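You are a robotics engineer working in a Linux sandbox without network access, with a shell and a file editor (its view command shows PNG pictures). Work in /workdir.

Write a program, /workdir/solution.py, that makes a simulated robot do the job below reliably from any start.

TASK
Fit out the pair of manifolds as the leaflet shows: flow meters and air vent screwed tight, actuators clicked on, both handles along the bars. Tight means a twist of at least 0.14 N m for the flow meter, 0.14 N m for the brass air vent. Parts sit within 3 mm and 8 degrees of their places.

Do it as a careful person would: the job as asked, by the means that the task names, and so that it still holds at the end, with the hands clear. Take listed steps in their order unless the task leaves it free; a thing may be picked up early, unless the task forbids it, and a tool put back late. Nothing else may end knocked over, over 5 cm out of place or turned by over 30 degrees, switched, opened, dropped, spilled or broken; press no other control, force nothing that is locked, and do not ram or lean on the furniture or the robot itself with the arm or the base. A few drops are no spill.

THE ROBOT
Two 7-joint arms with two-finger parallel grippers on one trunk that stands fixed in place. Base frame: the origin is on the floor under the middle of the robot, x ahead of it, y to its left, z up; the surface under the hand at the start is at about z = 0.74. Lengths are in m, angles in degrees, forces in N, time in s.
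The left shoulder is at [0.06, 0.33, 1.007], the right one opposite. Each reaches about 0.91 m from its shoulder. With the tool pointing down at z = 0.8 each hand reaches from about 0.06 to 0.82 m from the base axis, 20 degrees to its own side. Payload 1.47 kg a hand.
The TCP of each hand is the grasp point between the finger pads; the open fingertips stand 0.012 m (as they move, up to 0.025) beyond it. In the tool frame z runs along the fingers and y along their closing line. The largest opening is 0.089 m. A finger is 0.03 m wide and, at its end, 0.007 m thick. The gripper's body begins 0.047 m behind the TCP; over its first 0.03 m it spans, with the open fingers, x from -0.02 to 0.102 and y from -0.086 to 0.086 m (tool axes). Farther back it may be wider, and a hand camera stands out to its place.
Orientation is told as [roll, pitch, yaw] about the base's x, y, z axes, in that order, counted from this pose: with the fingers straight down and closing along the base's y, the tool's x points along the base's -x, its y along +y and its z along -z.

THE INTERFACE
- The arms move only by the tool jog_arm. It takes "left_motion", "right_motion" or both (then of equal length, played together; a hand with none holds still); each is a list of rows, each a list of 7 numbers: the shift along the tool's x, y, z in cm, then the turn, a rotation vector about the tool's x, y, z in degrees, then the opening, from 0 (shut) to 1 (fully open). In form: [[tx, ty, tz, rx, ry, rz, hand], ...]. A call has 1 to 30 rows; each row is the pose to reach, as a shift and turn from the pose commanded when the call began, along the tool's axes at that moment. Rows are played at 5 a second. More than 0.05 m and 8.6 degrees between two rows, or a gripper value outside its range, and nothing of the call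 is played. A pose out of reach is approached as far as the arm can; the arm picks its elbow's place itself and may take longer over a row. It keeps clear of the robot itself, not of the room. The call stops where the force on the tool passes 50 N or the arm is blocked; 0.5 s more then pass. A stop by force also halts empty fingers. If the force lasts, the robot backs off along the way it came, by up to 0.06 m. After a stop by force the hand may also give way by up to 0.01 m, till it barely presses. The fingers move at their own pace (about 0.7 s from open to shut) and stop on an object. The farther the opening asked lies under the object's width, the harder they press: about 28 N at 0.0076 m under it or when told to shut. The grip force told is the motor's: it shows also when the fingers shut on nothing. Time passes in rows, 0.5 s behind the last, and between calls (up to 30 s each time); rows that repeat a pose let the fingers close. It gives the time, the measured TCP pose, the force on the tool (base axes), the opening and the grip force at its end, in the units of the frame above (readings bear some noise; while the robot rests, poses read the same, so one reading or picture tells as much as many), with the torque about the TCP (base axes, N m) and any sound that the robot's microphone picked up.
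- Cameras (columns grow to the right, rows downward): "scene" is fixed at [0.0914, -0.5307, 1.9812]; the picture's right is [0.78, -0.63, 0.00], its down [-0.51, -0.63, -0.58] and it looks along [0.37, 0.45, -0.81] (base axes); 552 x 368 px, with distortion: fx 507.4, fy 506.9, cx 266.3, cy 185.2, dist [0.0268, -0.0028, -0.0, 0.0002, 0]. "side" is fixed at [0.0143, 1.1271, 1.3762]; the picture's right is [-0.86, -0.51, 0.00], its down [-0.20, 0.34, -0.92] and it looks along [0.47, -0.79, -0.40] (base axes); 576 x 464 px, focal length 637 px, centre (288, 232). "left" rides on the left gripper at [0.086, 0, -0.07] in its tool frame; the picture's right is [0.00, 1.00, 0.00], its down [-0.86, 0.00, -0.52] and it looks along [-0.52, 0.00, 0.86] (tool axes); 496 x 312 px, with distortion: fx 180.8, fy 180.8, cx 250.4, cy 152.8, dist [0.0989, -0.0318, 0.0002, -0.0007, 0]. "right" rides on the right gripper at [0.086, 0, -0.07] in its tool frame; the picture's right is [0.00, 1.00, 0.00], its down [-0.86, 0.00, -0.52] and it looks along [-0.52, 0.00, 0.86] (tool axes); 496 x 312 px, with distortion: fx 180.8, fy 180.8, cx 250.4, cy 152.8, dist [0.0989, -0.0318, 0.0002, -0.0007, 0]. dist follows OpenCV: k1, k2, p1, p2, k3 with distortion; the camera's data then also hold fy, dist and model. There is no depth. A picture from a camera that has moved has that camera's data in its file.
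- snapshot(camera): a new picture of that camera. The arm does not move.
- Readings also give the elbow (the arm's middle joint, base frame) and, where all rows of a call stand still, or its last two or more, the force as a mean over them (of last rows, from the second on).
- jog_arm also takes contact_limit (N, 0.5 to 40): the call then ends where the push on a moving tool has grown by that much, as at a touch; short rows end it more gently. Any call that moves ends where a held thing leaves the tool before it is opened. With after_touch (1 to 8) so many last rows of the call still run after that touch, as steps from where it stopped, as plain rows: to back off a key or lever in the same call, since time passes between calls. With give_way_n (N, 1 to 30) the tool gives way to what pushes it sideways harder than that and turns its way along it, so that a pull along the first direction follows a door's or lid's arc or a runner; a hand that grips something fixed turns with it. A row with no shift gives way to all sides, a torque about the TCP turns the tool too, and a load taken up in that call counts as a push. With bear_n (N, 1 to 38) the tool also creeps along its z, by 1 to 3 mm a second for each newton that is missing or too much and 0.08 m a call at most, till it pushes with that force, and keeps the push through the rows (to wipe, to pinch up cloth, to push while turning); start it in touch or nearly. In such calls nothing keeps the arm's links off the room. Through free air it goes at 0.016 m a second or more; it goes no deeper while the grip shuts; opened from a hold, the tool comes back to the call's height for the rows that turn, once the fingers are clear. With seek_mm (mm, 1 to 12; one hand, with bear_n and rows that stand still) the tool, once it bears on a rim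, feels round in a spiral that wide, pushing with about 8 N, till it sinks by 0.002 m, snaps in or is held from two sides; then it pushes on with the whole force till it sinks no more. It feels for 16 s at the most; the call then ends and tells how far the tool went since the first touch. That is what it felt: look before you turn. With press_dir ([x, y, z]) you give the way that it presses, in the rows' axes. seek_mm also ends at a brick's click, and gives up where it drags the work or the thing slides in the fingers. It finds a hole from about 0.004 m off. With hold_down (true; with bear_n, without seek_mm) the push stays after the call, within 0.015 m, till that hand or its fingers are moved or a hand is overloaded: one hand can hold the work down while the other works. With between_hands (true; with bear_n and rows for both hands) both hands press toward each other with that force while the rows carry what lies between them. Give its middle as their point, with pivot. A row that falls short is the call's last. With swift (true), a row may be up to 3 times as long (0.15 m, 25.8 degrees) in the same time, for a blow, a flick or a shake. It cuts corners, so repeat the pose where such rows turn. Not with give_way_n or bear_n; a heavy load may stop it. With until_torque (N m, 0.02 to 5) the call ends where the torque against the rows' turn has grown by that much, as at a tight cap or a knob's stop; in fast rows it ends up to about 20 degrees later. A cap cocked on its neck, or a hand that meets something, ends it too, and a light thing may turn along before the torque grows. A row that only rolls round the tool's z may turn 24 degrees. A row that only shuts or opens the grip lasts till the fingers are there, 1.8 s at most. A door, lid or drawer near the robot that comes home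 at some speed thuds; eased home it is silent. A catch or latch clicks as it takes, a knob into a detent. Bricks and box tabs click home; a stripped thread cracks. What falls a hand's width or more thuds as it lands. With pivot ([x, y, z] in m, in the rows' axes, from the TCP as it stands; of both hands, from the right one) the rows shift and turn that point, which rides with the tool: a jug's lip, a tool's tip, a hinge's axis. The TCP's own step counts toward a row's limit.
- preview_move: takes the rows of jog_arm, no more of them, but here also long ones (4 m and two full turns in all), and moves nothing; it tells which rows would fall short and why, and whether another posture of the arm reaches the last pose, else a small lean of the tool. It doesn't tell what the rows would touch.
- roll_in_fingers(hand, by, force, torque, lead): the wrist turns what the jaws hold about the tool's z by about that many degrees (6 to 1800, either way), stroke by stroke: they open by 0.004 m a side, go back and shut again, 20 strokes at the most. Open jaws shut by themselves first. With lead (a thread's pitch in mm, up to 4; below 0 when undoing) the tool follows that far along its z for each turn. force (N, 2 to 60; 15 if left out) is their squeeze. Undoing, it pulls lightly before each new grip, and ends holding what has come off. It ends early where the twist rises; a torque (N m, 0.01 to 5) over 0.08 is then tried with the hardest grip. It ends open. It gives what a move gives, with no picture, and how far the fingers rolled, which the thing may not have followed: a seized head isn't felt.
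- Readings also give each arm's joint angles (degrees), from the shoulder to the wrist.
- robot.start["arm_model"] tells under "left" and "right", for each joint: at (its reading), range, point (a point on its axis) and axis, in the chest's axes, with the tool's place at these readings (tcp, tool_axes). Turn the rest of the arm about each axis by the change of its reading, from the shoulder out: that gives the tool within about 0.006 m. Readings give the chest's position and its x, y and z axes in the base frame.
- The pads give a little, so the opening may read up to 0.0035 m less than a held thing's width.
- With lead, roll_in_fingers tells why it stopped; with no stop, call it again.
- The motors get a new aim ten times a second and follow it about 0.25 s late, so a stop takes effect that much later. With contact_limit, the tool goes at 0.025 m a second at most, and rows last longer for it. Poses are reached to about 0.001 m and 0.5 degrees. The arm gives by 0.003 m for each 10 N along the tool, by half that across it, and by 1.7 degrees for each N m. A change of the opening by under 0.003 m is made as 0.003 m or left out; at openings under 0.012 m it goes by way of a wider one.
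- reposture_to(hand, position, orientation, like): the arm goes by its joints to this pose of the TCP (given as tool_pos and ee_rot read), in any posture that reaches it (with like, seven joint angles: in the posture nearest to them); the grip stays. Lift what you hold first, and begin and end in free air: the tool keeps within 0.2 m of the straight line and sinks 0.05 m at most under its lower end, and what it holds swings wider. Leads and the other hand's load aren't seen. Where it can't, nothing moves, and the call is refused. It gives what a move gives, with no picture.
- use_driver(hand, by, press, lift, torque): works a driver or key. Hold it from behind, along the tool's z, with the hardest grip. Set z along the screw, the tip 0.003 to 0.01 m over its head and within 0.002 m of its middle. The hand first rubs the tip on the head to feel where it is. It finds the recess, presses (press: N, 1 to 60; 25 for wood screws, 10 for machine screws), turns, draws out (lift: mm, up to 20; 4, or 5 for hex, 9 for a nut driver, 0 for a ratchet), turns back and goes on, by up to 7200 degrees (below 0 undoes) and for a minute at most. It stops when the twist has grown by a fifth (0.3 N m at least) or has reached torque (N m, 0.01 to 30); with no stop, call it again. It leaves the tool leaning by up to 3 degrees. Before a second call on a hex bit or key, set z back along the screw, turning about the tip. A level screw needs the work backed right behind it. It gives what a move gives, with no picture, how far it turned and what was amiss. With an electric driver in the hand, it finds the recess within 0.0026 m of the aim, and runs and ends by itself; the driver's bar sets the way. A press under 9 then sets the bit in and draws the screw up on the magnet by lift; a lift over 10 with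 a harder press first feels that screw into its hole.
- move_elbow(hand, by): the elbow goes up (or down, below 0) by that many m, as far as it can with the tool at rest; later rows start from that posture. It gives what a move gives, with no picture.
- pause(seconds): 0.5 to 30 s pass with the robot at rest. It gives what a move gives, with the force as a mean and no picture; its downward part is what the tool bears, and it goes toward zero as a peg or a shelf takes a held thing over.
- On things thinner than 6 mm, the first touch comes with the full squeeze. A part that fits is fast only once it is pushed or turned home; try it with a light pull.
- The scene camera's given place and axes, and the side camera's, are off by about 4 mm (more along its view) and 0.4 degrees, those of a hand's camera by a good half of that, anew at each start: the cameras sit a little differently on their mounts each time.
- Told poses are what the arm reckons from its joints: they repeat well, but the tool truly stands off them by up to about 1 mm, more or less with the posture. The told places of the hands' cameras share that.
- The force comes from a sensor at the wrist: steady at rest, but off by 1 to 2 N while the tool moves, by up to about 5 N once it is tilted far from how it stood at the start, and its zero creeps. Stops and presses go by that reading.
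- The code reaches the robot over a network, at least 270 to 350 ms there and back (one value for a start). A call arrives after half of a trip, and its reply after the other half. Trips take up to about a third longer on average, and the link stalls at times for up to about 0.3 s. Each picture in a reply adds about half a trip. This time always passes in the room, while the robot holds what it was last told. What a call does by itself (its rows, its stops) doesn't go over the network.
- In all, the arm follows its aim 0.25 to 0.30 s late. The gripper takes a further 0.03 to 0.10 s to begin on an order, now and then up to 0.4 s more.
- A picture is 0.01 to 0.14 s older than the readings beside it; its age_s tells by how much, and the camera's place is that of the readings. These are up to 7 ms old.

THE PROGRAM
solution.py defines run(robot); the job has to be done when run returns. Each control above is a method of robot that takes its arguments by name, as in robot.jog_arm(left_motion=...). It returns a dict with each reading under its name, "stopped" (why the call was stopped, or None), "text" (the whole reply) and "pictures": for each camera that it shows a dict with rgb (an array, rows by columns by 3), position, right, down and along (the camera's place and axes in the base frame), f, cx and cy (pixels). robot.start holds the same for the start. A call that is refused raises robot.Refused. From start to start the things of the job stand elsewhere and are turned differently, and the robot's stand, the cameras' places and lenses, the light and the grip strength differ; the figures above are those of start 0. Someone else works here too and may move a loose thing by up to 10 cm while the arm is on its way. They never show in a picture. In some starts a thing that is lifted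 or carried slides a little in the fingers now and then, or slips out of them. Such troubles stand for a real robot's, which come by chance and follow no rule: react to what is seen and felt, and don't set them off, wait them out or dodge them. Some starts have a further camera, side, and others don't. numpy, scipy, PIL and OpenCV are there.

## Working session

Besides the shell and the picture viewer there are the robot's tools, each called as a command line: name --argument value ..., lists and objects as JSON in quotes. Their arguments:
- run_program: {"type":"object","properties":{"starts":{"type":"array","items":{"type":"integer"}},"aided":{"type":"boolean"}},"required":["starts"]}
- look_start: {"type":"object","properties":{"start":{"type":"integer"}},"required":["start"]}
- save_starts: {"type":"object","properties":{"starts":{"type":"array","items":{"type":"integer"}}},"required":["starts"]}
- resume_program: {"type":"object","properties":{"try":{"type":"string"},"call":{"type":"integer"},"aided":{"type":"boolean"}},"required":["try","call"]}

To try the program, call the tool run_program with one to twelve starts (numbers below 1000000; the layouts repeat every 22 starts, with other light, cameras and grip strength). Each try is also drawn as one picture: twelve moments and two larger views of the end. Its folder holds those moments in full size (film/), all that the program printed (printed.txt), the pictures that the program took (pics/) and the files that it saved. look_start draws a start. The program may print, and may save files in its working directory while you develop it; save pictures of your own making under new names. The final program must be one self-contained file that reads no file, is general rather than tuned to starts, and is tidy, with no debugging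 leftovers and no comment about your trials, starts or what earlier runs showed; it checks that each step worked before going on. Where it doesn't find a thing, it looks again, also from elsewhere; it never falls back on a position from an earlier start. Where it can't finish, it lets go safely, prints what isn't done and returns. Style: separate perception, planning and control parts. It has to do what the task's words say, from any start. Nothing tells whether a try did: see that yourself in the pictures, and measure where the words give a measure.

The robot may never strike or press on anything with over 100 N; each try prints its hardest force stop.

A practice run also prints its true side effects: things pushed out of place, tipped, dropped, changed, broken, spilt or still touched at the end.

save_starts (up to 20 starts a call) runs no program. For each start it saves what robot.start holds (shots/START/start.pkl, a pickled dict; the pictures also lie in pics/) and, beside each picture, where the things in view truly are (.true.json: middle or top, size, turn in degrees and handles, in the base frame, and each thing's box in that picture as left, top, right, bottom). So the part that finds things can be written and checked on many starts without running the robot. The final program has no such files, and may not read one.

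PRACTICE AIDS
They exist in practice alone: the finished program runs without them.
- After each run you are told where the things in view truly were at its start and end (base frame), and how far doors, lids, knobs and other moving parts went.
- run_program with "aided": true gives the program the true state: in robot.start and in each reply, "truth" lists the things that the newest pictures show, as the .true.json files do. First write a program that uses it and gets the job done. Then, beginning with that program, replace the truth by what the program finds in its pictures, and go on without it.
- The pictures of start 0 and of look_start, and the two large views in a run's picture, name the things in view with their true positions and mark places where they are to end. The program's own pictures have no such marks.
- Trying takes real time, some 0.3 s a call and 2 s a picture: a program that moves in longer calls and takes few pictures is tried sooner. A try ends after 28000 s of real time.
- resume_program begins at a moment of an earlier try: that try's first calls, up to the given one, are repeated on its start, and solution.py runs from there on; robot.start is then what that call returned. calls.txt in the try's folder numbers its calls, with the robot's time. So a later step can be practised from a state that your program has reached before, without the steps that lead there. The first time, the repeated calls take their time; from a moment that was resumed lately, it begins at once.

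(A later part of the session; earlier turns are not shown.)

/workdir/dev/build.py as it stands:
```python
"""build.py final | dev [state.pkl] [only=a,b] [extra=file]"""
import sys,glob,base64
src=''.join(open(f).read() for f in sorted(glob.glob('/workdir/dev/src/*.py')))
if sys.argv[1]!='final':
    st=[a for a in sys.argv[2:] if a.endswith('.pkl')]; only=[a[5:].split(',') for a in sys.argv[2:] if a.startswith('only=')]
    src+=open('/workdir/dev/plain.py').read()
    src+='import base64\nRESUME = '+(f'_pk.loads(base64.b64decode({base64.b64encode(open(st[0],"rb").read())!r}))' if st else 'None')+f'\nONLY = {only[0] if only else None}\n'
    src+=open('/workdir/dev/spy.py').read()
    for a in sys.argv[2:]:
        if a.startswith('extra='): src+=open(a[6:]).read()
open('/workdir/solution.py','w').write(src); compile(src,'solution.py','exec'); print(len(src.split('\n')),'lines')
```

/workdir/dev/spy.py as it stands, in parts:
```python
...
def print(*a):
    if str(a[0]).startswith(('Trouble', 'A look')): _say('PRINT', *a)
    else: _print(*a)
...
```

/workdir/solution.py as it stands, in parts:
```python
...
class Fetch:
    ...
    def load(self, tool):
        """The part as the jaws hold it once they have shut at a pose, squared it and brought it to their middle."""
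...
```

```bash
cd /workdir; sed -n 495,530p runs/037_start109/calls.txt | tr '\n' ';'; python - <<'E'
import cv2,numpy as np
ims=[]
for n in ('551_left','554_left','557_left','564_left','566_left','568_left'):
    im=cv2.imread(f'/workdir/runs/037_start109/pics/{n}.png'); cv2.putText(im,str(n),(4,18),0,0.6,(0,255,255),2); ims.append(im)
cv2.imwrite('/workdir/v/a.png',np.vstack([np.hstack(ims[i:i+3]) for i in range(0,6,3)]))
E
```

```text
495 1141.2 s jog_arm;496 1145.0 s jog_arm;497 1145.3 s snapshot;498 1146.6 s jog_arm;499 1148.0 s jog_arm;500 1148.4 s snapshot;501 1150.7 s jog_arm;502 1151.8 s jog_arm;503 1154.4 s jog_arm;504 1156.1 s jog_arm;505 1158.1 s jog_arm;506 1159.8 s jog_arm;507 1160.2 s snapshot;508 1164.1 s jog_arm;509 1164.4 s snapshot;510 1168.0 s jog_arm;511 1168.4 s snapshot;512 1171.9 s jog_arm;513 1172.2 s snapshot;514 1178.0 s jog_arm;515 1178.4 s snapshot;516 1183.9 s jog_arm;517 1185.1 s reposture_to;518 1187.9 s jog_arm;519 1189.4 s jog_arm;520 1189.7 s snapshot;521 1193.2 s jog_arm;522 1193.5 s snapshot;523 1197.0 s jog_arm;524 1197.3 s snapshot;525 1204.5 s jog_arm;526 1204.8 s snapshot;527 1208.3 s jog_arm;528 1208.6 s snapshot;529 1212.1 s jog_arm;530 1212.4 s snapshot;
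```

View /workdir/v/a.png

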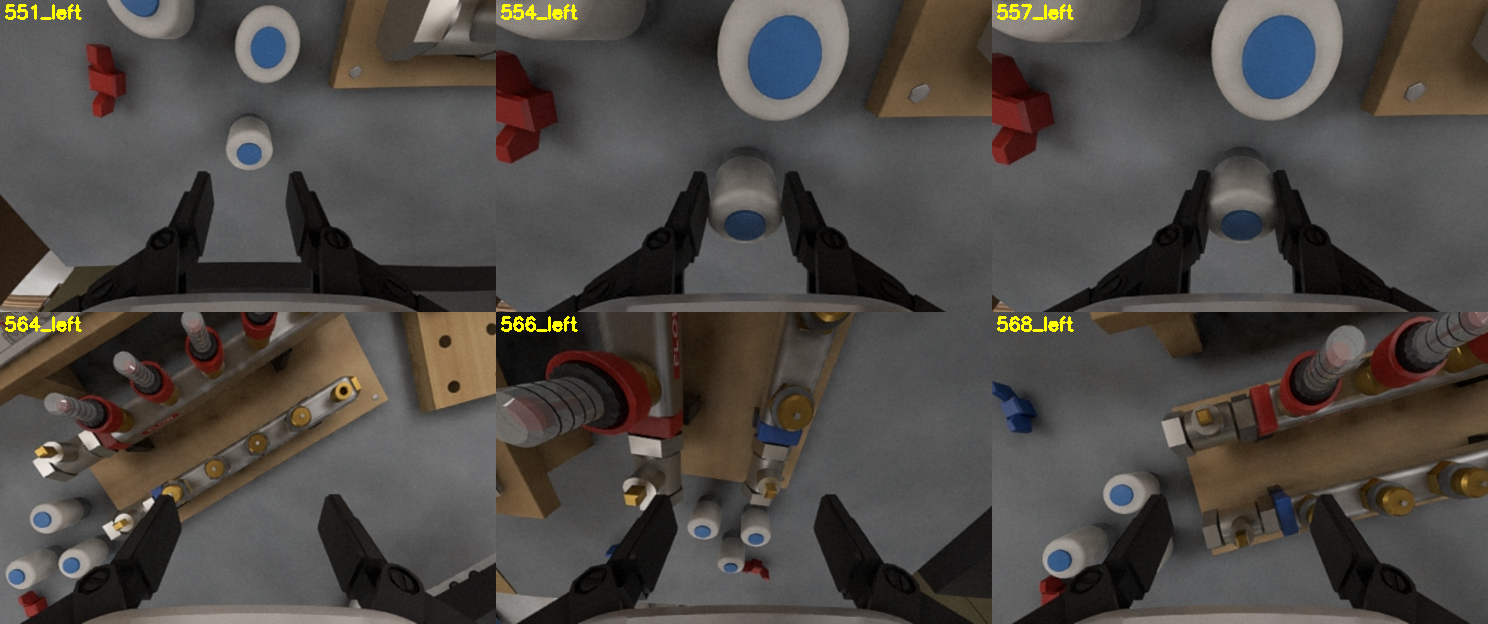

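resume_program --try "037_start109" --call 507 --aided false

```text
start 109: the program ran to its end; ended at 1704 s after 297 calls; force stops 0; side effects: none; picture: runs/038_start109/film.png
truly, at the start (base frame, m): red lock ring middle [0.776, 0.241, 0.747], turned -87.0 degrees; red lock ring middle [0.745, 0.35, 0.747], turned -80.0 degrees; red lock ring middle [0.885, 0.283, 0.747], turned -83.0 degrees; red lock ring middle [0.898, 0.34, 0.747], turned -88.0 degrees; red thermometer middle [0.64, -0.396, 0.764], turned -106.0 degrees; red butterfly handle middle [0.563, 0.436, 0.752], turned -20.0 degrees; blue thermometer middle [0.659, -0.329, 0.764], turned -106.0 degrees; blue butterfly handle middle [0.791, 0.408, 0.752], turned 9.0 degrees; flow meter middle [0.529, -0.292, 0.785], turned -106.0 degrees; valve actuator middle [0.514, 0.31, 0.766], turned -68.0 degrees; flow meter middle [0.591, -0.31, 0.785], turned -91.0 degrees; valve actuator middle [0.593, 0.298, 0.766], turned -60.0 degrees; flow meter middle [0.51, -0.359, 0.785], turned -76.0 degrees; valve actuator middle [0.665, 0.295, 0.766], turned -90.0 degrees; flow meter middle [0.572, -0.377, 0.785], turned -61.0 degrees; valve actuator middle [0.618, 0.37, 0.766], turned -82.0 degrees
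truly, at the end (base frame, m): red lock ring middle [0.705, -0.005, 0.863], turned -117.0 degrees; red lock ring middle [0.706, -0.065, 0.863], turned -111.0 degrees; red lock ring middle [0.705, 0.116, 0.863], turned -98.0 degrees; red lock ring middle [0.706, 0.055, 0.863], turned -73.0 degrees; red thermometer middle [0.705, -0.125, 0.848], turned -92.0 degrees; red butterfly handle middle [0.705, 0.185, 0.86], turned -90.0 degrees; blue thermometer middle [0.605, -0.125, 0.823], turned -90.0 degrees; blue butterfly handle middle [0.605, 0.185, 0.835], turned -90.0 degrees; flow meter middle [0.705, -0.065, 0.87], turned 121.0 degrees; valve actuator middle [0.605, -0.065, 0.849], turned -6.0 degrees; flow meter middle [0.705, 0.115, 0.87], turned -174.0 degrees; valve actuator middle [0.605, 0.055, 0.849], turned -120.0 degrees; flow meter middle [0.705, 0.055, 0.87], turned 165.0 degrees; valve actuator middle [0.605, -0.005, 0.849], turned -150.0 degrees; flow meter middle [0.705, -0.005, 0.87], turned 165.0 degrees; valve actuator middle [0.605, 0.115, 0.849], turned -142.0 degrees
surveyed 1279.0 [('blue t', [0.659, -0.33, 0.751], 0), ('red th', [0.64, -0.397, 0.751], 0), ('blue h', [0.791, 0.408, 0.74], 0), ('actuat', [0.592, 0.298, 0.74], 0), ('actuat', [0.617, 0.37, 0.74], 0), ('actuat', [0.665, 0.294, 0.74], 0), ('red ha', [0.563, 0.436, 0.74], 0)]
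searched 1299.5 [('blue t', [0.659, -0.33, 0.751], 0), ('red th', [0.64, -0.397, 0.751], 0), ('blue h', [0.791, 0.408, 0.74], 0), ('actuat', [0.592, 0.298, 0.74], 0), ('actuat', [0.617, 0.37, 0.74], 0), ('actuat', [0.665, 0.294, 0.74], 0), ('red ha', [0.563, 0.436, 0.74], 0), ('actuat', [0.273, 0.003, 0.761], 90)]
actuator 4 True 1376.5 [('blue t', [0.659, -0.33, 0.751], 0), ('red th', [0.64, -0.397, 0.751], 0), ('blue h', [0.791, 0.408, 0.74], 0), ('actuat', [0.592, 0.298, 0.74], 0), ('actuat', [0.617, 0.37, 0.74], 0), ('actuat', [0.665, 0.294, 0.74], 0), ('red ha', [0.563, 0.436, 0.74], 0)]
actuator 3 True 1430.7 [('blue t', [0.659, -0.33, 0.751], 0), ('red th', [0.64, -0.397, 0.751], 0), ('blue h', [0.791, 0.408, 0.74], 0), ('actuat', [0.593, 0.298, 0.74], 0), ('actuat', [0.617, 0.37, 0.74], 0), ('red ha', [0.563, 0.435, 0.74], 0)]
actuator 2 True 1484.9 [('blue t', [0.659, -0.33, 0.751], 0), ('red th', [0.64, -0.397, 0.751], 0), ('blue h', [0.791, 0.408, 0.74], 0), ('actuat', [0.617, 0.369, 0.74], 0), ('red ha', [0.563, 0.435, 0.74], 0)]
actuator 1 True 1533.4 [('blue t', [0.659, -0.33, 0.751], 0), ('red th', [0.64, -0.397, 0.751], 0), ('blue h', [0.791, 0.408, 0.74], 0), ('red ha', [0.563, 0.435, 0.74], 0)]
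blue thermometer True 1573.6 [('red th', [0.64, -0.397, 0.751], 0), ('blue h', [0.791, 0.408, 0.74], 0), ('red ha', [0.563, 0.435, 0.74], 0)]
red thermometer True 1620.0 [('blue h', [0.791, 0.408, 0.74], 0), ('red ha', [0.563, 0.435, 0.74], 0)]
blue handle True 1664.8 [('red ha', [0.563, 0.435, 0.74], 0)]
red handle True 1697.8 []
```

```bash
cd /workdir; export OMP_NUM_THREADS=1; python dev/build.py final; python dev/lint.py; tail -8 solution.py; cp solution.py dev/solution_039.py; cp -r dev/src dev/src_bak39
cat > dev/ventargs.py <<'E'
import sys,pickle
print(' '.join('%s:%.3f,%.3f'%(s,*pickle.load(open(f'/tmp/cal{22+int(s)%22}.pkl','rb'))[0][:2]) for s in sys.argv[1:]))
E
timeout 550 python dev/ventmeasure.py 037 $(python dev/ventargs.py 97 102 103 104 105 106 107 108 109 110 111 112)
```

```text
2501 lines
undefined []
attrs ['Refused', 'x']
unused []
long []
        self.park()


def run(robot):
    job = Job(robot)
    job.attempt(job.work)
    undone = [slot.name for slot in job.slots if not slot.done]
    print("Not done: " + ", ".join(undone) if undone else "All parts are fitted.")
97 screwings 5 views 8 last 746 of 817 fit 0.76 offset mm [ 0.6  0.5 -0.3] tilt 0.9
102 screwings 5 views 9 last 840 of 889 fit 0.52 offset mm [ 0.2 -0.  -0.7] tilt 0.5
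103 screwings 5 views 9 last 714 of 757 fit 0.59 offset mm [-0.6 -0.   0.3] tilt 0.2
104 screwings 5 views 10 last 733 of 780 fit 0.66 offset mm [0.5 0.7 0.8] tilt 0.4
105 screwings 5 views 9 last 720 of 763 fit 0.57 offset mm [-0.1  1.5 -0. ] tilt 1.6
106 screwings 5 views 9 last 728 of 773 fit 0.59 offset mm [-0.3  0.1  1.1] tilt 0.3
107 screwings 5 views 8 last 695 of 740 fit 0.58 offset mm [-0.2 -0.2  0.7] tilt 0.5
108 screwings 5 views 8 last 741 of 784 fit 0.60 offset mm [-1.2 -0.7  1.5] tilt 0.5
109 screwings 5 views 14 last 2060 of 2115 fit 0.62 offset mm [-0.5 -0.2  0.2] tilt 0.2
110 screwings 5 views 9 last 821 of 867 fit 0.56 offset mm [ 0.1 -0.1  1. ] tilt 0.2
111 screwings 5 views 9 last 726 of 774 fit 0.75 offset mm [ 0.4  0.6 -0.4] tilt 1.0
112 screwings 5 views 9 last 794 of 855 fit 0.60 offset mm [-0.1  0.1 -0.1] tilt 0.2
```

```bash
cd /workdir && cmp solution.py dev/solution_039.py && echo same && wc -l solution.py && python dev/lint.py; ls
```

```text
same
2500 solution.py
undefined []
attrs ['Refused', 'x']
unused []
long []
dev
pics
runs
shots
solution.py
start0
v
```

run_program --starts '[113,114,115,116,117,118,119,120,121,122,123,124]' --aided false

```text
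start 113: the program ran to its end; ended at 1526 s after 714 calls; force stops 0; side effects: none; picture: runs/039_start113/film.png
truly, at the start (base frame, m): red lock ring middle [0.702, 0.297, 0.747], turned -68.0 degrees; red lock ring middle [0.727, 0.386, 0.747], turned -93.0 degrees; red lock ring middle [0.807, 0.293, 0.747], turned -73.0 degrees; red lock ring middle [0.882, 0.276, 0.747], turned -88.0 degrees; red thermometer middle [0.665, -0.321, 0.764], turned -88.0 degrees; red butterfly handle middle [0.538, 0.385, 0.752], turned -41.0 degrees; blue thermometer middle [0.663, -0.251, 0.764], turned -88.0 degrees; blue butterfly handle middle [0.675, 0.474, 0.752], turned -3.0 degrees; flow meter middle [0.528, -0.255, 0.785], turned -88.0 degrees; valve actuator middle [0.527, 0.228, 0.766], turned -89.0 degrees; flow meter middle [0.593, -0.253, 0.785], turned -73.0 degrees; valve actuator middle [0.544, 0.297, 0.766], turned -79.0 degrees; flow meter middle [0.53, -0.325, 0.785], turned -58.0 degrees; valve actuator middle [0.629, 0.29, 0.766], turned -104.0 degrees; flow meter middle [0.595, -0.323, 0.785], turned -43.0 degrees; valve actuator middle [0.647, 0.373, 0.766], turned -82.0 degrees
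truly, at the end (base frame, m): red lock ring middle [0.705, -0.005, 0.863], turned -83.0 degrees; red lock ring middle [0.705, -0.064, 0.863], turned -123.0 degrees; red lock ring middle [0.705, 0.055, 0.863], turned -88.0 degrees; red lock ring middle [0.705, 0.116, 0.863], turned -104.0 degrees; red thermometer middle [0.705, -0.125, 0.848], turned -91.0 degrees; red butterfly handle middle [0.705, 0.185, 0.86], turned -90.0 degrees; blue thermometer middle [0.605, -0.125, 0.823], turned -91.0 degrees; blue butterfly handle middle [0.605, 0.185, 0.835], turned -91.0 degrees; flow meter middle [0.705, 0.115, 0.87], turned 154.0 degrees; valve actuator middle [0.605, -0.065, 0.849], turned -103.0 degrees; flow meter middle [0.705, -0.065, 0.87], turned 150.0 degrees; valve actuator middle [0.605, -0.005, 0.849], turned -140.0 degrees; flow meter middle [0.705, 0.055, 0.87], turned -180.0 degrees; valve actuator middle [0.605, 0.055, 0.849], turned -164.0 degrees; flow meter middle [0.705, -0.005, 0.87], turned -180.0 degrees; valve actuator middle [0.605, 0.115, 0.849], turned -142.0 degrees
Trouble: the red handle is not between the fingers
All parts are fitted.

start 114: the program ran to its end; ended at 1456 s after 697 calls; force stops 0; side effects: none; picture: runs/039_start114/film.png
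truly, at the start (base frame, m): red lock ring middle [0.73, 0.256, 0.747], turned -119.0 degrees; red lock ring middle [0.732, 0.32, 0.747], turned -98.0 degrees; red lock ring middle [0.838, 0.282, 0.747], turned -72.0 degrees; red lock ring middle [0.753, 0.381, 0.747], turned -71.0 degrees; red thermometer middle [0.622, -0.368, 0.764], turned -107.0 degrees; red butterfly handle middle [0.638, 0.424, 0.752], turned 6.0 degrees; blue thermometer middle [0.643, -0.301, 0.764], turned -107.0 degrees; blue butterfly handle middle [0.76, 0.434, 0.752], turned -12.0 degrees; flow meter middle [0.514, -0.261, 0.785], turned -107.0 degrees; valve actuator middle [0.523, 0.324, 0.766], turned -97.0 degrees; flow meter middle [0.576, -0.281, 0.785], turned -92.0 degrees; valve actuator middle [0.556, 0.4, 0.766], turned -72.0 degrees; flow meter middle [0.493, -0.328, 0.785], turned -77.0 degrees; valve actuator middle [0.591, 0.281, 0.766], turned -76.0 degrees; flow meter middle [0.555, -0.348, 0.785], turned -62.0 degrees; valve actuator middle [0.662, 0.346, 0.766], turned -95.0 degrees
truly, at the end (base frame, m): red lock ring middle [0.705, 0.055, 0.863], turned -60.0 degrees; red lock ring middle [0.705, -0.064, 0.863], turned -143.0 degrees; red lock ring middle [0.705, 0.116, 0.863], turned -87.0 degrees; red lock ring middle [0.704, -0.005, 0.863], turned -85.0 degrees; red thermometer middle [0.705, -0.125, 0.848], turned -91.0 degrees; red butterfly handle middle [0.705, 0.185, 0.86], turned -90.0 degrees; blue thermometer middle [0.605, -0.125, 0.823], turned -91.0 degrees; blue butterfly handle middle [0.605, 0.185, 0.835], turned -90.0 degrees; flow meter middle [0.705, 0.115, 0.87], turned 127.0 degrees; valve actuator middle [0.605, -0.065, 0.849],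 turned -127.0 degrees; flow meter middle [0.705, -0.005, 0.87], turned 134.0 degrees; valve actuator middle [0.605, 0.055, 0.849], turned -147.0 degrees; flow meter middle [0.705, -0.065, 0.87], turned 150.0 degrees; valve actuator middle [0.605, 0.115, 0.849], turned -123.0 degrees; flow meter middle [0.705, 0.055, 0.87], turned 180.0 degrees; valve actuator middle [0.605, -0.005, 0.849], turned -155.0 degrees
All parts are fitted.

start 115: the program ran to its end; ended at 1577 s after 723 calls; force stops 0; side effects: none; picture: runs/039_start115/film.png
truly, at the start (base frame, m): red lock ring middle [0.724, 0.214, 0.747], turned -58.0 degrees; red lock ring middle [0.678, 0.458, 0.747], turned -127.0 degrees; red lock ring middle [0.71, 0.326, 0.747], turned -63.0 degrees; red lock ring middle [0.735, 0.427, 0.747], turned -89.0 degrees; red thermometer middle [0.674, -0.312, 0.764], turned -96.0 degrees; red butterfly handle middle [0.563, 0.521, 0.752], turned -15.0 degrees; blue thermometer middle [0.682, -0.243, 0.764], turned -96.0 degrees; blue butterfly handle middle [0.808, 0.445, 0.752], turned -29.0 degrees; flow meter middle [0.548, -0.228, 0.785], turned -96.0 degrees; valve actuator middle [0.479, 0.321, 0.766], turned -95.0 degrees; flow meter middle [0.612, -0.235, 0.785], turned -81.0 degrees; valve actuator middle [0.512, 0.442, 0.766], turned -73.0 degrees; flow meter middle [0.54, -0.297, 0.785], turned -66.0 degrees; valve actuator middle [0.573, 0.353, 0.766], turned -111.0 degrees; flow meter middle [0.604, -0.304, 0.785], turned -51.0 degrees; valve actuator middle [0.605, 0.421, 0.766], turned -85.0 degrees
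truly, at the end (base frame, m): red lock ring middle [0.655, 0.166, 0.863], turned 62.0 degrees; red lock ring middle [0.655, -0.014, 0.863], turned -172.0 degrees; red lock ring middle [0.655, 0.106, 0.863], turned -93.0 degrees; red lock ring middle [0.655, 0.046, 0.863], turned -134.0 degrees; red thermometer middle [0.655, -0.074, 0.848], turned -91.0 degrees; red butterfly handle middle [0.655, 0.236, 0.86], turned -90.0 degrees; blue thermometer middle [0.555, -0.074, 0.823], turned -91.0 degrees; blue butterfly handle middle [0.555, 0.235, 0.835], turned -90.0 degrees; flow meter middle [0.655, 0.165, 0.87], turned 139.0 degrees; valve actuator middle [0.555, 0.045, 0.849], turned -155.0 degrees; flow meter middle [0.655, 0.105, 0.87], turned 154.0 degrees; valve actuator middle [0.555, -0.015, 0.849], turned -118.0 degrees; flow meter middle [0.655, 0.045, 0.87], turned 165.0 degrees; valve actuator middle [0.555, 0.105, 0.849], turned -171.0 degrees; flow meter middle [0.655, -0.015, 0.87], turned 169.0 degrees; valve actuator middle [0.555, 0.165, 0.849], turned -160.0 degrees
All parts are fitted.

start 116: the program ran to its end; ended at 1521 s after 724 calls; force stops 0; side effects: none; picture: runs/039_start116/film.png
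truly, at the start (base frame, m): red lock ring middle [0.686, 0.28, 0.747], turned -116.0 degrees; red lock ring middle [0.603, 0.301, 0.747], turned -77.0 degrees; red lock ring middle [0.734, 0.363, 0.747], turned -55.0 degrees; red lock ring middle [0.898, 0.332, 0.747], turned -117.0 degrees; red thermometer middle [0.638, -0.358, 0.764], turned -61.0 degrees; red butterfly handle middle [0.518, 0.353, 0.752], turned -7.0 degrees; blue thermometer middle [0.603, -0.297, 0.764], turned -61.0 degrees; blue butterfly handle middle [0.712, 0.455, 0.752], turned 7.0 degrees; flow meter middle [0.486, -0.364, 0.785], turned -61.0 degrees; valve actuator middle [0.538, 0.298, 0.766], turned -83.0 degrees; flow meter middle [0.542, -0.332, 0.785], turned -46.0 degrees; valve actuator middle [0.46, 0.28, 0.766], turned -85.0 degrees; flow meter middle [0.52, -0.425, 0.785], turned -31.0 degrees; valve actuator middle [0.777, 0.172, 0.766], turned -91.0 degrees; flow meter middle [0.577, -0.393, 0.785], turned -16.0 degrees; valve actuator middle [0.594, 0.376, 0.766], turned -82.0 degrees
truly, at the end (base frame, m): red lock ring middle [0.704, -0.005, 0.863], turned -132.0 degrees; red lock ring middle [0.704, 0.055, 0.863], turned -122.0 degrees; red lock ring middle [0.705, -0.065, 0.863], turned -86.0 degrees; red lock ring middle [0.705, 0.115, 0.863], turned -178.0 degrees; red thermometer middle [0.705, -0.124, 0.848], turned -91.0 degrees; red butterfly handle middle [0.705, 0.185, 0.86], turned -90.0 degrees; blue thermometer middle [0.605, -0.125, 0.823], turned -91.0 degrees; blue butterfly handle middle [0.605, 0.186, 0.835], turned -90.0 degrees; flow meter middle [0.705, -0.065, 0.87], turned 165.0 degrees; valve actuator middle [0.605, -0.065, 0.849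], turned -114.0 degrees; flow meter middle [0.705, 0.115, 0.87], turned -164.0 degrees; valve actuator middle [0.605, 0.055, 0.849], turned -145.0 degrees; flow meter middle [0.705, 0.055, 0.87], turned -135.0 degrees; valve actuator middle [0.605, 0.115, 0.849], turned 28.0 degrees; flow meter middle [0.705, -0.005, 0.87], turned 167.0 degrees; valve actuator middle [0.605, -0.005, 0.849], turned -142.0 degrees
All parts are fitted.

start 117: the program ran to its end; ended at 1633 s after 767 calls; force stops 0; side effects: none; picture: runs/039_start117/film.png
truly, at the start (base frame, m): red lock ring middle [0.708, 0.254, 0.747], turned -103.0 degrees; red lock ring middle [0.643, 0.409, 0.747], turned -106.0 degrees; red lock ring middle [0.872, 0.286, 0.747], turned -115.0 degrees; red lock ring middle [0.745, 0.33, 0.747], turned -108.0 degrees; red thermometer middle [0.76, -0.346, 0.764], turned -81.0 degrees; red butterfly handle middle [0.667, 0.33, 0.752], turned -8.0 degrees; blue thermometer middle [0.749, -0.277, 0.764], turned -81.0 degrees; blue butterfly handle middle [0.859, 0.381, 0.752], turned 20.0 degrees; flow meter middle [0.616, -0.297, 0.785], turned -81.0 degrees; valve actuator middle [0.505, 0.183, 0.766], turned -66.0 degrees; flow meter middle [0.68, -0.287, 0.785], turned -66.0 degrees; valve actuator middle [0.526, 0.258, 0.766], turned -99.0 degrees; flow meter middle [0.627, -0.367, 0.785], turned -51.0 degrees; valve actuator middle [0.773, 0.231, 0.766], turned -89.0 degrees; flow meter middle [0.691, -0.357, 0.785], turned -36.0 degrees; valve actuator middle [0.524, 0.323, 0.766], turned -104.0 degrees
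truly, at the end (base frame, m): red lock ring middle [0.705, 0.055, 0.863], turned -13.0 degrees; red lock ring middle [0.705, -0.005, 0.863], turned -133.0 degrees; red lock ring middle [0.704, 0.115, 0.863], turned -129.0 degrees; red lock ring middle [0.705, -0.064, 0.863], turned -138.0 degrees; red thermometer middle [0.705, -0.125, 0.848], turned -90.0 degrees; red butterfly handle middle [0.705, 0.185, 0.86], turned -90.0 degrees; blue thermometer middle [0.605, -0.125, 0.823], turned -92.0 degrees; blue butterfly handle middle [0.605, 0.185, 0.835], turned -90.0 degrees; flow meter middle [0.705, -0.065, 0.87], turned 136.0 degrees; valve actuator middle [0.605, -0.065, 0.849], turned -81.0 degrees; flow meter middle [0.705, -0.005, 0.87], turned 150.0 degrees; valve actuator middle [0.605, -0.005, 0.849], turned -55.0 degrees; flow meter middle [0.705, 0.055, 0.87], turned -164.0 degrees; valve actuator middle [0.605, 0.115, 0.849], turned -164.0 degrees; flow meter middle [0.705, 0.115, 0.87], turned -146.0 degrees; valve actuator middle [0.605, 0.055, 0.849], turned -164.0 degrees
Trouble: the lock ring slipped out of the fingers
Trouble: the actuator slipped out of the fingers
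All parts are fitted.

start 118: the program ran to its end; ended at 1536 s after 696 calls; force stops 0; side effects: none; picture: runs/039_start118/film.png
truly, at the start (base frame, m): red lock ring middle [0.686, 0.283, 0.747], turned -87.0 degrees; red lock ring middle [0.64, 0.348, 0.747], turned -76.0 degrees; red lock ring middle [0.732, 0.357, 0.747], turned -104.0 degrees; red lock ring middle [0.819, 0.289, 0.747], turned -98.0 degrees; red thermometer middle [0.643, -0.389, 0.764], turned -87.0 degrees; red butterfly handle middle [0.657, 0.473, 0.752], turned 14.0 degrees; blue thermometer middle [0.64, -0.319, 0.764], turned -87.0 degrees; blue butterfly handle middle [0.613, 0.409, 0.752], turned 34.0 degrees; flow meter middle [0.505, -0.325, 0.785], turned -87.0 degrees; valve actuator middle [0.51, 0.196, 0.766], turned -92.0 degrees; flow meter middle [0.57, -0.322, 0.785], turned -72.0 degrees; valve actuator middle [0.506, 0.34, 0.766], turned -62.0 degrees; flow meter middle [0.508, -0.395, 0.785], turned -57.0 degrees; valve actuator middle [0.782, 0.212, 0.766], turned -101.0 degrees; flow meter middle [0.573, -0.392, 0.785], turned -42.0 degrees; valve actuator middle [0.578, 0.292, 0.766], turned -71.0 degrees
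truly, at the end (base frame, m): red lock ring middle [0.705, 0.056, 0.863], turned -87.0 degrees; red lock ring middle [0.705, -0.065, 0.863], turned -106.0 degrees; red lock ring middle [0.705, -0.005, 0.863], turned -134.0 degrees; red lock ring middle [0.705, 0.116, 0.863], turned -83.0 degrees; red thermometer middle [0.705, -0.125, 0.848], turned -90.0 degrees; red butterfly handle middle [0.705, 0.185, 0.86], turned -90.0 degrees; blue thermometer middle [0.605, -0.125, 0.823], turned -91.0 degrees; blue butterfly handle middle [0.605, 0.185, 0.835], turned -92.0 degrees; flow meter middle [0.705, -0.005, 0.87], turned 135.0 degrees; valve actuator middle [0.605, -0.005, 0.849], turned -136.0 degrees; flow meter middle [0.705, 0.055, 0.87], turned 165.0 degrees; valve actuator middle [0.605, -0.065, 0.849], turned -91.0 degrees; flow meter middle [0.705, -0.065, 0.87], turned 180.0 degrees; valve actuator middle [0.605, 0.115, 0.849], turned -162.0 degrees; flow meter middle [0.705, 0.115, 0.87], turned 155.0 degrees; valve actuator middle [0.605, 0.055, 0.849], turned -131.0 degrees
All parts are fitted.

start 119: the program ran to its end; ended at 1570 s after 732 calls; force stops 0; side effects: none; picture: runs/039_start119/film.png
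truly, at the start (base frame, m): red lock ring middle [0.729, 0.281, 0.747], turned -116.0 degrees; red lock ring middle [0.67, 0.263, 0.747], turned -89.0 degrees; red lock ring middle [0.89, 0.283, 0.747], turned -86.0 degrees; red lock ring middle [0.883, 0.343, 0.747], turned -104.0 degrees; red thermometer middle [0.701, -0.347, 0.764], turned -63.0 degrees; red butterfly handle middle [0.655, 0.439, 0.752], turned 27.0 degrees; blue thermometer middle [0.67, -0.284, 0.764], turned -63.0 degrees; blue butterfly handle middle [0.844, 0.418, 0.752], turned 23.0 degrees; flow meter middle [0.549, -0.345, 0.785], turned -63.0 degrees; valve actuator middle [0.499, 0.315, 0.766], turned -96.0 degrees; flow meter middle [0.607, -0.315, 0.785], turned -48.0 degrees; valve actuator middle [0.564, 0.349, 0.766], turned -87.0 degrees; flow meter middle [0.581, -0.407, 0.785], turned -33.0 degrees; valve actuator middle [0.773, 0.185, 0.766], turned -65.0 degrees; flow meter middle [0.639, -0.378, 0.785], turned -18.0 degrees; valve actuator middle [0.572, 0.255, 0.766], turned -75.0 degrees
truly, at the end (base frame, m): red lock ring middle [0.705, -0.064, 0.863], turned -101.0 degrees; red lock ring middle [0.705, -0.005, 0.863], turned -30.0 degrees; red lock ring middle [0.705, 0.115, 0.863], turned -102.0 degrees; red lock ring middle [0.706, 0.055, 0.863], turned -164.0 degrees; red thermometer middle [0.705, -0.125, 0.848], turned -90.0 degrees; red butterfly handle middle [0.705, 0.186, 0.86], turned -90.0 degrees; blue thermometer middle [0.605, -0.125, 0.823], turned -90.0 degrees; blue butterfly handle middle [0.605, 0.186, 0.835], turned -90.0 degrees; flow meter middle [0.705, 0.055, 0.87], turned -180.0 degrees; valve actuator middle [0.605, -0.065, 0.849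], turned -127.0 degrees; flow meter middle [0.705, -0.065, 0.87], turned -180.0 degrees; valve actuator middle [0.605, -0.005, 0.849], turned -147.0 degrees; flow meter middle [0.705, -0.005, 0.87], turned -165.0 degrees; valve actuator middle [0.605, 0.115, 0.849], turned 55.0 degrees; flow meter middle [0.705, 0.115, 0.87], turned -143.0 degrees; valve actuator middle [0.605, 0.055, 0.849], turned -53.0 degrees
Trouble: the actuator slipped out of the fingers
All parts are fitted.

start 120: the program ran to its end; ended at 1551 s after 718 calls; force stops 0; side effects: none; picture: runs/039_start120/film.png
truly, at the start (base frame, m): red lock ring middle [0.715, 0.275, 0.747], turned -115.0 degrees; red lock ring middle [0.633, 0.417, 0.747], turned -80.0 degrees; red lock ring middle [0.828, 0.301, 0.747], turned -127.0 degrees; red lock ring middle [0.726, 0.397, 0.747], turned -118.0 degrees; red thermometer middle [0.759, -0.363, 0.764], turned -70.0 degrees; red butterfly handle middle [0.624, 0.483, 0.752], turned -15.0 degrees; blue thermometer middle [0.735, -0.297, 0.764], turned -70.0 degrees; blue butterfly handle middle [0.858, 0.426, 0.752], turned -11.0 degrees; flow meter middle [0.608, -0.343, 0.785], turned -70.0 degrees; valve actuator middle [0.556, 0.291, 0.766], turned -81.0 degrees; flow meter middle [0.669, -0.321, 0.785], turned -55.0 degrees; valve actuator middle [0.57, 0.399, 0.766], turned -92.0 degrees; flow meter middle [0.632, -0.409, 0.785], turned -40.0 degrees; valve actuator middle [0.627, 0.282, 0.766], turned -72.0 degrees; flow meter middle [0.693, -0.387, 0.785], turned -25.0 degrees; valve actuator middle [0.636, 0.348, 0.766], turned -96.0 degrees
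truly, at the end (base frame, m): red lock ring middle [0.705, 0.055, 0.863], turned -86.0 degrees; red lock ring middle [0.705, -0.004, 0.863], turned -94.0 degrees; red lock ring middle [0.705, 0.116, 0.863], turned -127.0 degrees; red lock ring middle [0.705, -0.064, 0.863], turned -149.0 degrees; red thermometer middle [0.705, -0.124, 0.848], turned -91.0 degrees; red butterfly handle middle [0.705, 0.186, 0.86], turned -90.0 degrees; blue thermometer middle [0.605, -0.125, 0.823], turned -91.0 degrees; blue butterfly handle middle [0.605, 0.186, 0.835], turned -90.0 degrees; flow meter middle [0.705, -0.065, 0.87], turned 150.0 degrees; valve actuator middle [0.605, -0.065, 0.849], turned -112.0 degrees; flow meter middle [0.705, 0.055, 0.87], turned -179.0 degrees; valve actuator middle [0.605, -0.005, 0.849], turned -168.0 degrees; flow meter middle [0.705, 0.115, 0.87], turned -146.0 degrees; valve actuator middle [0.605, 0.115, 0.849], turned -147.0 degrees; flow meter middle [0.705, -0.005, 0.87], turned -150.0 degrees; valve actuator middle [0.605, 0.055, 0.849], turned 173.0 degrees
All parts are fitted.

start 121: the program ran to its end; ended at 1521 s after 705 calls; force stops 0; side effects: none; picture: runs/039_start121/film.png
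truly, at the start (base frame, m): red lock ring middle [0.736, 0.251, 0.747], turned -61.0 degrees; red lock ring middle [0.741, 0.337, 0.747], turned -99.0 degrees; red lock ring middle [0.878, 0.285, 0.747], turned -108.0 degrees; red lock ring middle [0.807, 0.368, 0.747], turned -105.0 degrees; red thermometer middle [0.61, -0.367, 0.764], turned -119.0 degrees; red butterfly handle middle [0.657, 0.421, 0.752], turned 13.0 degrees; blue thermometer middle [0.644, -0.306, 0.764], turned -119.0 degrees; blue butterfly handle middle [0.747, 0.47, 0.752], turned -20.0 degrees; flow meter middle [0.526, -0.24, 0.785], turned -119.0 degrees; valve actuator middle [0.589, 0.29, 0.766], turned -61.0 degrees; flow meter middle [0.583, -0.272, 0.785], turned -104.0 degrees; valve actuator middle [0.535, 0.389, 0.766], turned -113.0 degrees; flow meter middle [0.492, -0.301, 0.785], turned -89.0 degrees; valve actuator middle [0.667, 0.257, 0.766], turned -83.0 degrees; flow meter middle [0.549, -0.333, 0.785], turned -74.0 degrees; valve actuator middle [0.656, 0.334, 0.766], turned -80.0 degrees
truly, at the end (base frame, m): red lock ring middle [0.705, 0.056, 0.863], turned 29.0 degrees; red lock ring middle [0.705, -0.064, 0.863], turned -129.0 degrees; red lock ring middle [0.706, 0.115, 0.863], turned -123.0 degrees; red lock ring middle [0.705, -0.004, 0.863], turned -135.0 degrees; red thermometer middle [0.705, -0.125, 0.848], turned -91.0 degrees; red butterfly handle middle [0.705, 0.185, 0.86], turned -90.0 degrees; blue thermometer middle [0.605, -0.125, 0.823], turned -90.0 degrees; blue butterfly handle middle [0.605, 0.185, 0.835], turned -89.0 degrees; flow meter middle [0.705, 0.115, 0.87], turned 108.0 degrees; valve actuator middle [0.605, -0.005, 0.849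], turned -122.0 degrees; flow meter middle [0.705, -0.005, 0.87], turned 120.0 degrees; valve actuator middle [0.605, 0.055, 0.849], turned -173.0 degrees; flow meter middle [0.705, -0.065, 0.87], turned 135.0 degrees; valve actuator middle [0.605, 0.115, 0.849], turned -53.0 degrees; flow meter middle [0.705, 0.055, 0.87], turned 165.0 degrees; valve actuator middle [0.605, -0.065, 0.849], turned -113.0 degrees
All parts are fitted.

start 122: the program ran to its end; ended at 1528 s after 707 calls; force stops 0; side effects: none; picture: runs/039_start122/film.png
truly, at the start (base frame, m): red lock ring middle [0.617, 0.209, 0.747], turned -67.0 degrees; red lock ring middle [0.669, 0.308, 0.747], turned -118.0 degrees; red lock ring middle [0.706, 0.246, 0.747], turned -86.0 degrees; red lock ring middle [0.872, 0.25, 0.747], turned -52.0 degrees; red thermometer middle [0.636, -0.441, 0.764], turned -105.0 degrees; red butterfly handle middle [0.585, 0.397, 0.752], turned 23.0 degrees; blue thermometer middle [0.654, -0.373, 0.764], turned -105.0 degrees; blue butterfly handle middle [0.692, 0.417, 0.752], turned 22.0 degrees; flow meter middle [0.523, -0.339, 0.785], turned -105.0 degrees; valve actuator middle [0.5, 0.252, 0.766], turned -105.0 degrees; flow meter middle [0.586, -0.355, 0.785], turned -90.0 degrees; valve actuator middle [0.496, 0.338, 0.766], turned -100.0 degrees; flow meter middle [0.506, -0.407, 0.785], turned -75.0 degrees; valve actuator middle [0.731, 0.176, 0.766], turned -57.0 degrees; flow meter middle [0.568, -0.423, 0.785], turned -60.0 degrees; valve actuator middle [0.6, 0.299, 0.766], turned -67.0 degrees
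truly, at the end (base frame, m): red lock ring middle [0.655, 0.005, 0.863], turned 174.0 degrees; red lock ring middle [0.655, -0.115, 0.863], turned -163.0 degrees; red lock ring middle [0.655, -0.055, 0.863], turned -119.0 degrees; red lock ring middle [0.654, 0.065, 0.863], turned -36.0 degrees; red thermometer middle [0.655, -0.175, 0.848], turned -90.0 degrees; red butterfly handle middle [0.655, 0.135, 0.86], turned -89.0 degrees; blue thermometer middle [0.555, -0.175, 0.823], turned -91.0 degrees; blue butterfly handle middle [0.555, 0.135, 0.835], turned -89.0 degrees; flow meter middle [0.655, 0.065, 0.87], turned 140.0 degrees; valve actuator middle [0.555, 0.005, 0.849], turned -147.0 degrees; flow meter middle [0.655, 0.005, 0.87], turned 138.0 degrees; valve actuator middle [0.555, -0.115, 0.849], turned -144.0 degrees; flow meter middle [0.655, -0.115, 0.87], turned 171.0 degrees; valve actuator middle [0.555, 0.065, 0.849], turned -131.0 degrees; flow meter middle [0.655, -0.055, 0.87], turned -176.0 degrees; valve actuator middle [0.555, -0.055, 0.849], turned -126.0 degrees
All parts are fitted.

start 123: the program ran to its end; ended at 1535 s after 713 calls; force stops 0; side effects: none; picture: runs/039_start123/film.png
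truly, at the start (base frame, m): red lock ring middle [0.728, 0.347, 0.747], turned -99.0 degrees; red lock ring middle [0.646, 0.486, 0.747], turned -120.0 degrees; red lock ring middle [0.786, 0.445, 0.747], turned -79.0 degrees; red lock ring middle [0.72, 0.441, 0.747], turned -88.0 degrees; red thermometer middle [0.617, -0.229, 0.764], turned -89.0 degrees; red butterfly handle middle [0.598, 0.592, 0.752], turned -39.0 degrees; blue thermometer middle [0.616, -0.159, 0.764], turned -89.0 degrees; blue butterfly handle middle [0.724, 0.613, 0.752], turned 35.0 degrees; flow meter middle [0.481, -0.161, 0.785], turned -89.0 degrees; valve actuator middle [0.491, 0.379, 0.766], turned -60.0 degrees; flow meter middle [0.546, -0.16, 0.785], turned -74.0 degrees; valve actuator middle [0.538, 0.455, 0.766], turned -120.0 degrees; flow meter middle [0.482, -0.231, 0.785], turned -59.0 degrees; valve actuator middle [0.612, 0.411, 0.766], turned -75.0 degrees; flow meter middle [0.547, -0.23, 0.785], turned -44.0 degrees; valve actuator middle [0.515, 0.554, 0.766], turned -72.0 degrees
truly, at the end (base frame, m): red lock ring middle [0.654, 0.265, 0.863], turned 96.0 degrees; red lock ring middle [0.654, 0.085, 0.863], turned -165.0 degrees; red lock ring middle [0.655, 0.205, 0.863], turned -93.0 degrees; red lock ring middle [0.654, 0.146, 0.863], turned -69.0 degrees; red thermometer middle [0.655, 0.026, 0.848], turned -91.0 degrees; red butterfly handle middle [0.655, 0.336, 0.86], turned 90.0 degrees; blue thermometer middle [0.555, 0.026, 0.823], turned -91.0 degrees; blue butterfly handle middle [0.555, 0.335, 0.835], turned 90.0 degrees; flow meter middle [0.655, 0.265, 0.87], turned 156.0 degrees; valve actuator middle [0.555, 0.205, 0.849], turned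 -123.0 degrees; flow meter middle [0.655, 0.205, 0.87], turned 169.0 degrees; valve actuator middle [0.555, 0.085, 0.849], turned -165.0 degrees; flow meter middle [0.655, 0.145, 0.87], turned -178.0 degrees; valve actuator middle [0.555, 0.265, 0.849], turned 132.0 degrees; flow meter middle [0.655, 0.085, 0.87], turned -174.0 degrees; valve actuator middle [0.555, 0.145, 0.849], turned -162.0 degrees
Trouble: the lock ring slipped out of the fingers
All parts are fitted.

start 124: the program ran to its end; ended at 1603 s after 753 calls; force stops 0; side effects: none; picture: runs/039_start124/film.png
truly, at the start (base frame, m): red lock ring middle [0.782, 0.33, 0.747], turned -97.0 degrees; red lock ring middle [0.742, 0.474, 0.747], turned -105.0 degrees; red lock ring middle [0.849, 0.392, 0.747], turned -119.0 degrees; red lock ring middle [0.765, 0.407, 0.747], turned -117.0 degrees; red thermometer middle [0.628, -0.27, 0.764], turned -93.0 degrees; red butterfly handle middle [0.646, 0.501, 0.752], turned -33.0 degrees; blue thermometer middle [0.632, -0.2, 0.764], turned -93.0 degrees; blue butterfly handle middle [0.74, 0.551, 0.752], turned 7.0 degrees; flow meter middle [0.497, -0.192, 0.785], turned -93.0 degrees; valve actuator middle [0.513, 0.35, 0.766], turned -60.0 degrees; flow meter middle [0.562, -0.196, 0.785], turned -78.0 degrees; valve actuator middle [0.562, 0.512, 0.766], turned -102.0 degrees; flow meter middle [0.493, -0.262, 0.785], turned -63.0 degrees; valve actuator middle [0.593, 0.407, 0.766], turned -64.0 degrees; flow meter middle [0.558, -0.266, 0.785], turned -48.0 degrees; valve actuator middle [0.667, 0.421, 0.766], turned -63.0 degrees
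truly, at the end (base frame, m): red lock ring middle [0.705, 0.215, 0.863], turned -37.0 degrees; red lock ring middle [0.705, 0.036, 0.863], turned -150.0 degrees; red lock ring middle [0.705, 0.155, 0.863], turned -105.0 degrees; red lock ring middle [0.705, 0.095, 0.863], turned -147.0 degrees; red thermometer middle [0.705, -0.025, 0.848], turned -91.0 degrees; red butterfly handle middle [0.705, 0.285, 0.86], turned -90.0 degrees; blue thermometer middle [0.605, -0.025, 0.823], turned -90.0 degrees; blue butterfly handle middle [0.605, 0.285, 0.835], turned -90.0 degrees; flow meter middle [0.705, 0.215, 0.87], turned 155.0 degrees; valve actuator middle [0.605, 0.035, 0.849], turned -91.0 degrees; flow meter middle [0.705, 0.155, 0.87], turned 150.0 degrees; valve actuator middle [0.605, 0.095, 0.849], turned -177.0 degrees; flow meter middle [0.705, 0.095, 0.87], turned 165.0 degrees; valve actuator middle [0.605, 0.215, 0.849], turned -139.0 degrees; flow meter middle [0.705, 0.035, 0.87], turned -157.0 degrees; valve actuator middle [0.605, 0.155, 0.849], turned -163.0 degrees
Trouble: the flow meter slipped out of the fingers
Trouble: the left hand met something on its way
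All parts are fitted.
```

```bash
cd /workdir && cmp solution.py dev/solution_039.py && echo same; export OMP_NUM_THREADS=1; cat dev/ventargs.py; echo ----; sed -n 1,40p dev/ventmeasure.py; echo ----; for s in 113 114 115 116 117 118 119 120 121 122 123 124; do echo "== $s"; cat runs/039_start$s/printed.txt; done; ls runs/039_start124 runs/039_start124/film
```

```text
same
import sys,pickle
print(' '.join('%s:%.3f,%.3f'%(s,*pickle.load(open(f'/tmp/cal{22+int(s)%22}.pkl','rb'))[0][:2]) for s in sys.argv[1:]))
----
"""ventmeasure.py RUN start:x,y ... : the vent's offset from its seated place, by calibrated hand pictures taken after it was screwed in"""
import sys,json,glob,cv2,numpy as np
exec(open('/workdir/dev/lib.py').read())
run=sys.argv[1]; slot=[s for s in leaflet() if s.kind is VENT][0]; ims=[]
for arg in sys.argv[2:]:
    start,xy=arg.split(':'); x,y=map(float,xy.split(','))
    C={'left':Calibration(),'right':Calibration()}; V=[]
    for f in sorted(glob.glob(f'runs/{run}_start{start}/pics/*.json'),key=lambda f:int(f.split('/')[-1].split('_')[0])):
        n,h=f.split('/')[-1][:-5].split('_'); n=int(n)
        if n==0 or h not in C: continue
        d=json.load(open(f)); d['rgb']=cv2.imread(f[:-5]+'.png')[...,::-1]
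        V.append((n,h,View(d,OPEN,C[h])))
    first=[v for n,h,v in V if h=='right'][:4]+[v for n,h,v in V if h=='left'][:4]
    man,share=calibrate(first,Pose.upright(x,y,TABLE_Z))
    pose=man@slot.place
    # the last long run of calls without a picture is the vent's screwing
    gaps=[b[0] for a,b in zip(V,V[1:]) if b[0]-a[0]>35]
    late=[(n,h,v) for n,h,v in V if n>=gaps[-1]]
    body=Body(VENT.solids,pose); others=[Body(MANIFOLD,man)]
    use=[(n,h,v) for n,h,v in late if np.linalg.norm(v.eye-pose.at)<0.25 and v.sees(pose.apply(body.outline(v.eye,2*MM)[0]),others).sum()>30]
    use=use[-14:]
    res=[]
    for dz in (-2,0,2,4,6):
        p,s=refine([v for _,_,v in use],Body(VENT.solids,pose.raised(dz*MM)),pose,(1,1,3,2,2,0.01),others)
        res.append((s,p))
    s,p=max(res,key=lambda r:r[0])
    print(start,'screwings',len(gaps),'views',len(use),'last',use[-1][0],'of',V[-1][0],'fit %.2f'%s,'offset mm',np.round((p.at-pose.at)/MM,1),'tilt %.1f'%p.tilt,flush=True)
    n,h,v=max(use,key=lambda u:find_edges(u[2],body,2,others).weights.sum()/np.linalg.norm(u[2].eye-pose.at))
    c=crop(v,pose.apply(VENT.centre*0.8),0.055,[body],size=300); cv2.putText(c,f'{start} {n}_{h}',(3,14),0,0.45,(255,255,0),1); ims.append(c)
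sheet(ims,4)
----
== 113
Trouble: the red handle is not between the fingers
All parts are fitted.
== 114
All parts are fitted.
== 115
All parts are fitted.
== 116
All parts are fitted.
== 117
Trouble: the lock ring slipped out of the fingers
Trouble: the actuator slipped out of the fingers
All parts are fitted.
== 118
All parts are fitted.
== 119
Trouble: the actuator slipped out of the fingers
All parts are fitted.
== 120
All parts are fitted.
== 121
All parts are fitted.
== 122
All parts are fitted.
== 123
Trouble: the lock ring slipped out of the fingers
All parts are fitted.
== 124
Trouble: the flow meter slipped out of the fingers
Trouble: the left hand met something on its way
All parts are fitted.
runs/039_start124:
calls.txt
film
film.png
pics
printed.txt
solution.py

runs/039_start124/film:
00_0s.png
01_57s.png
02_100s.png
03_156s.png
04_257s.png
05_355s.png
06_554s.png
07_727s.png
08_898s.png
09_1113s.png
10_1304s.png
11_1603s.png
```

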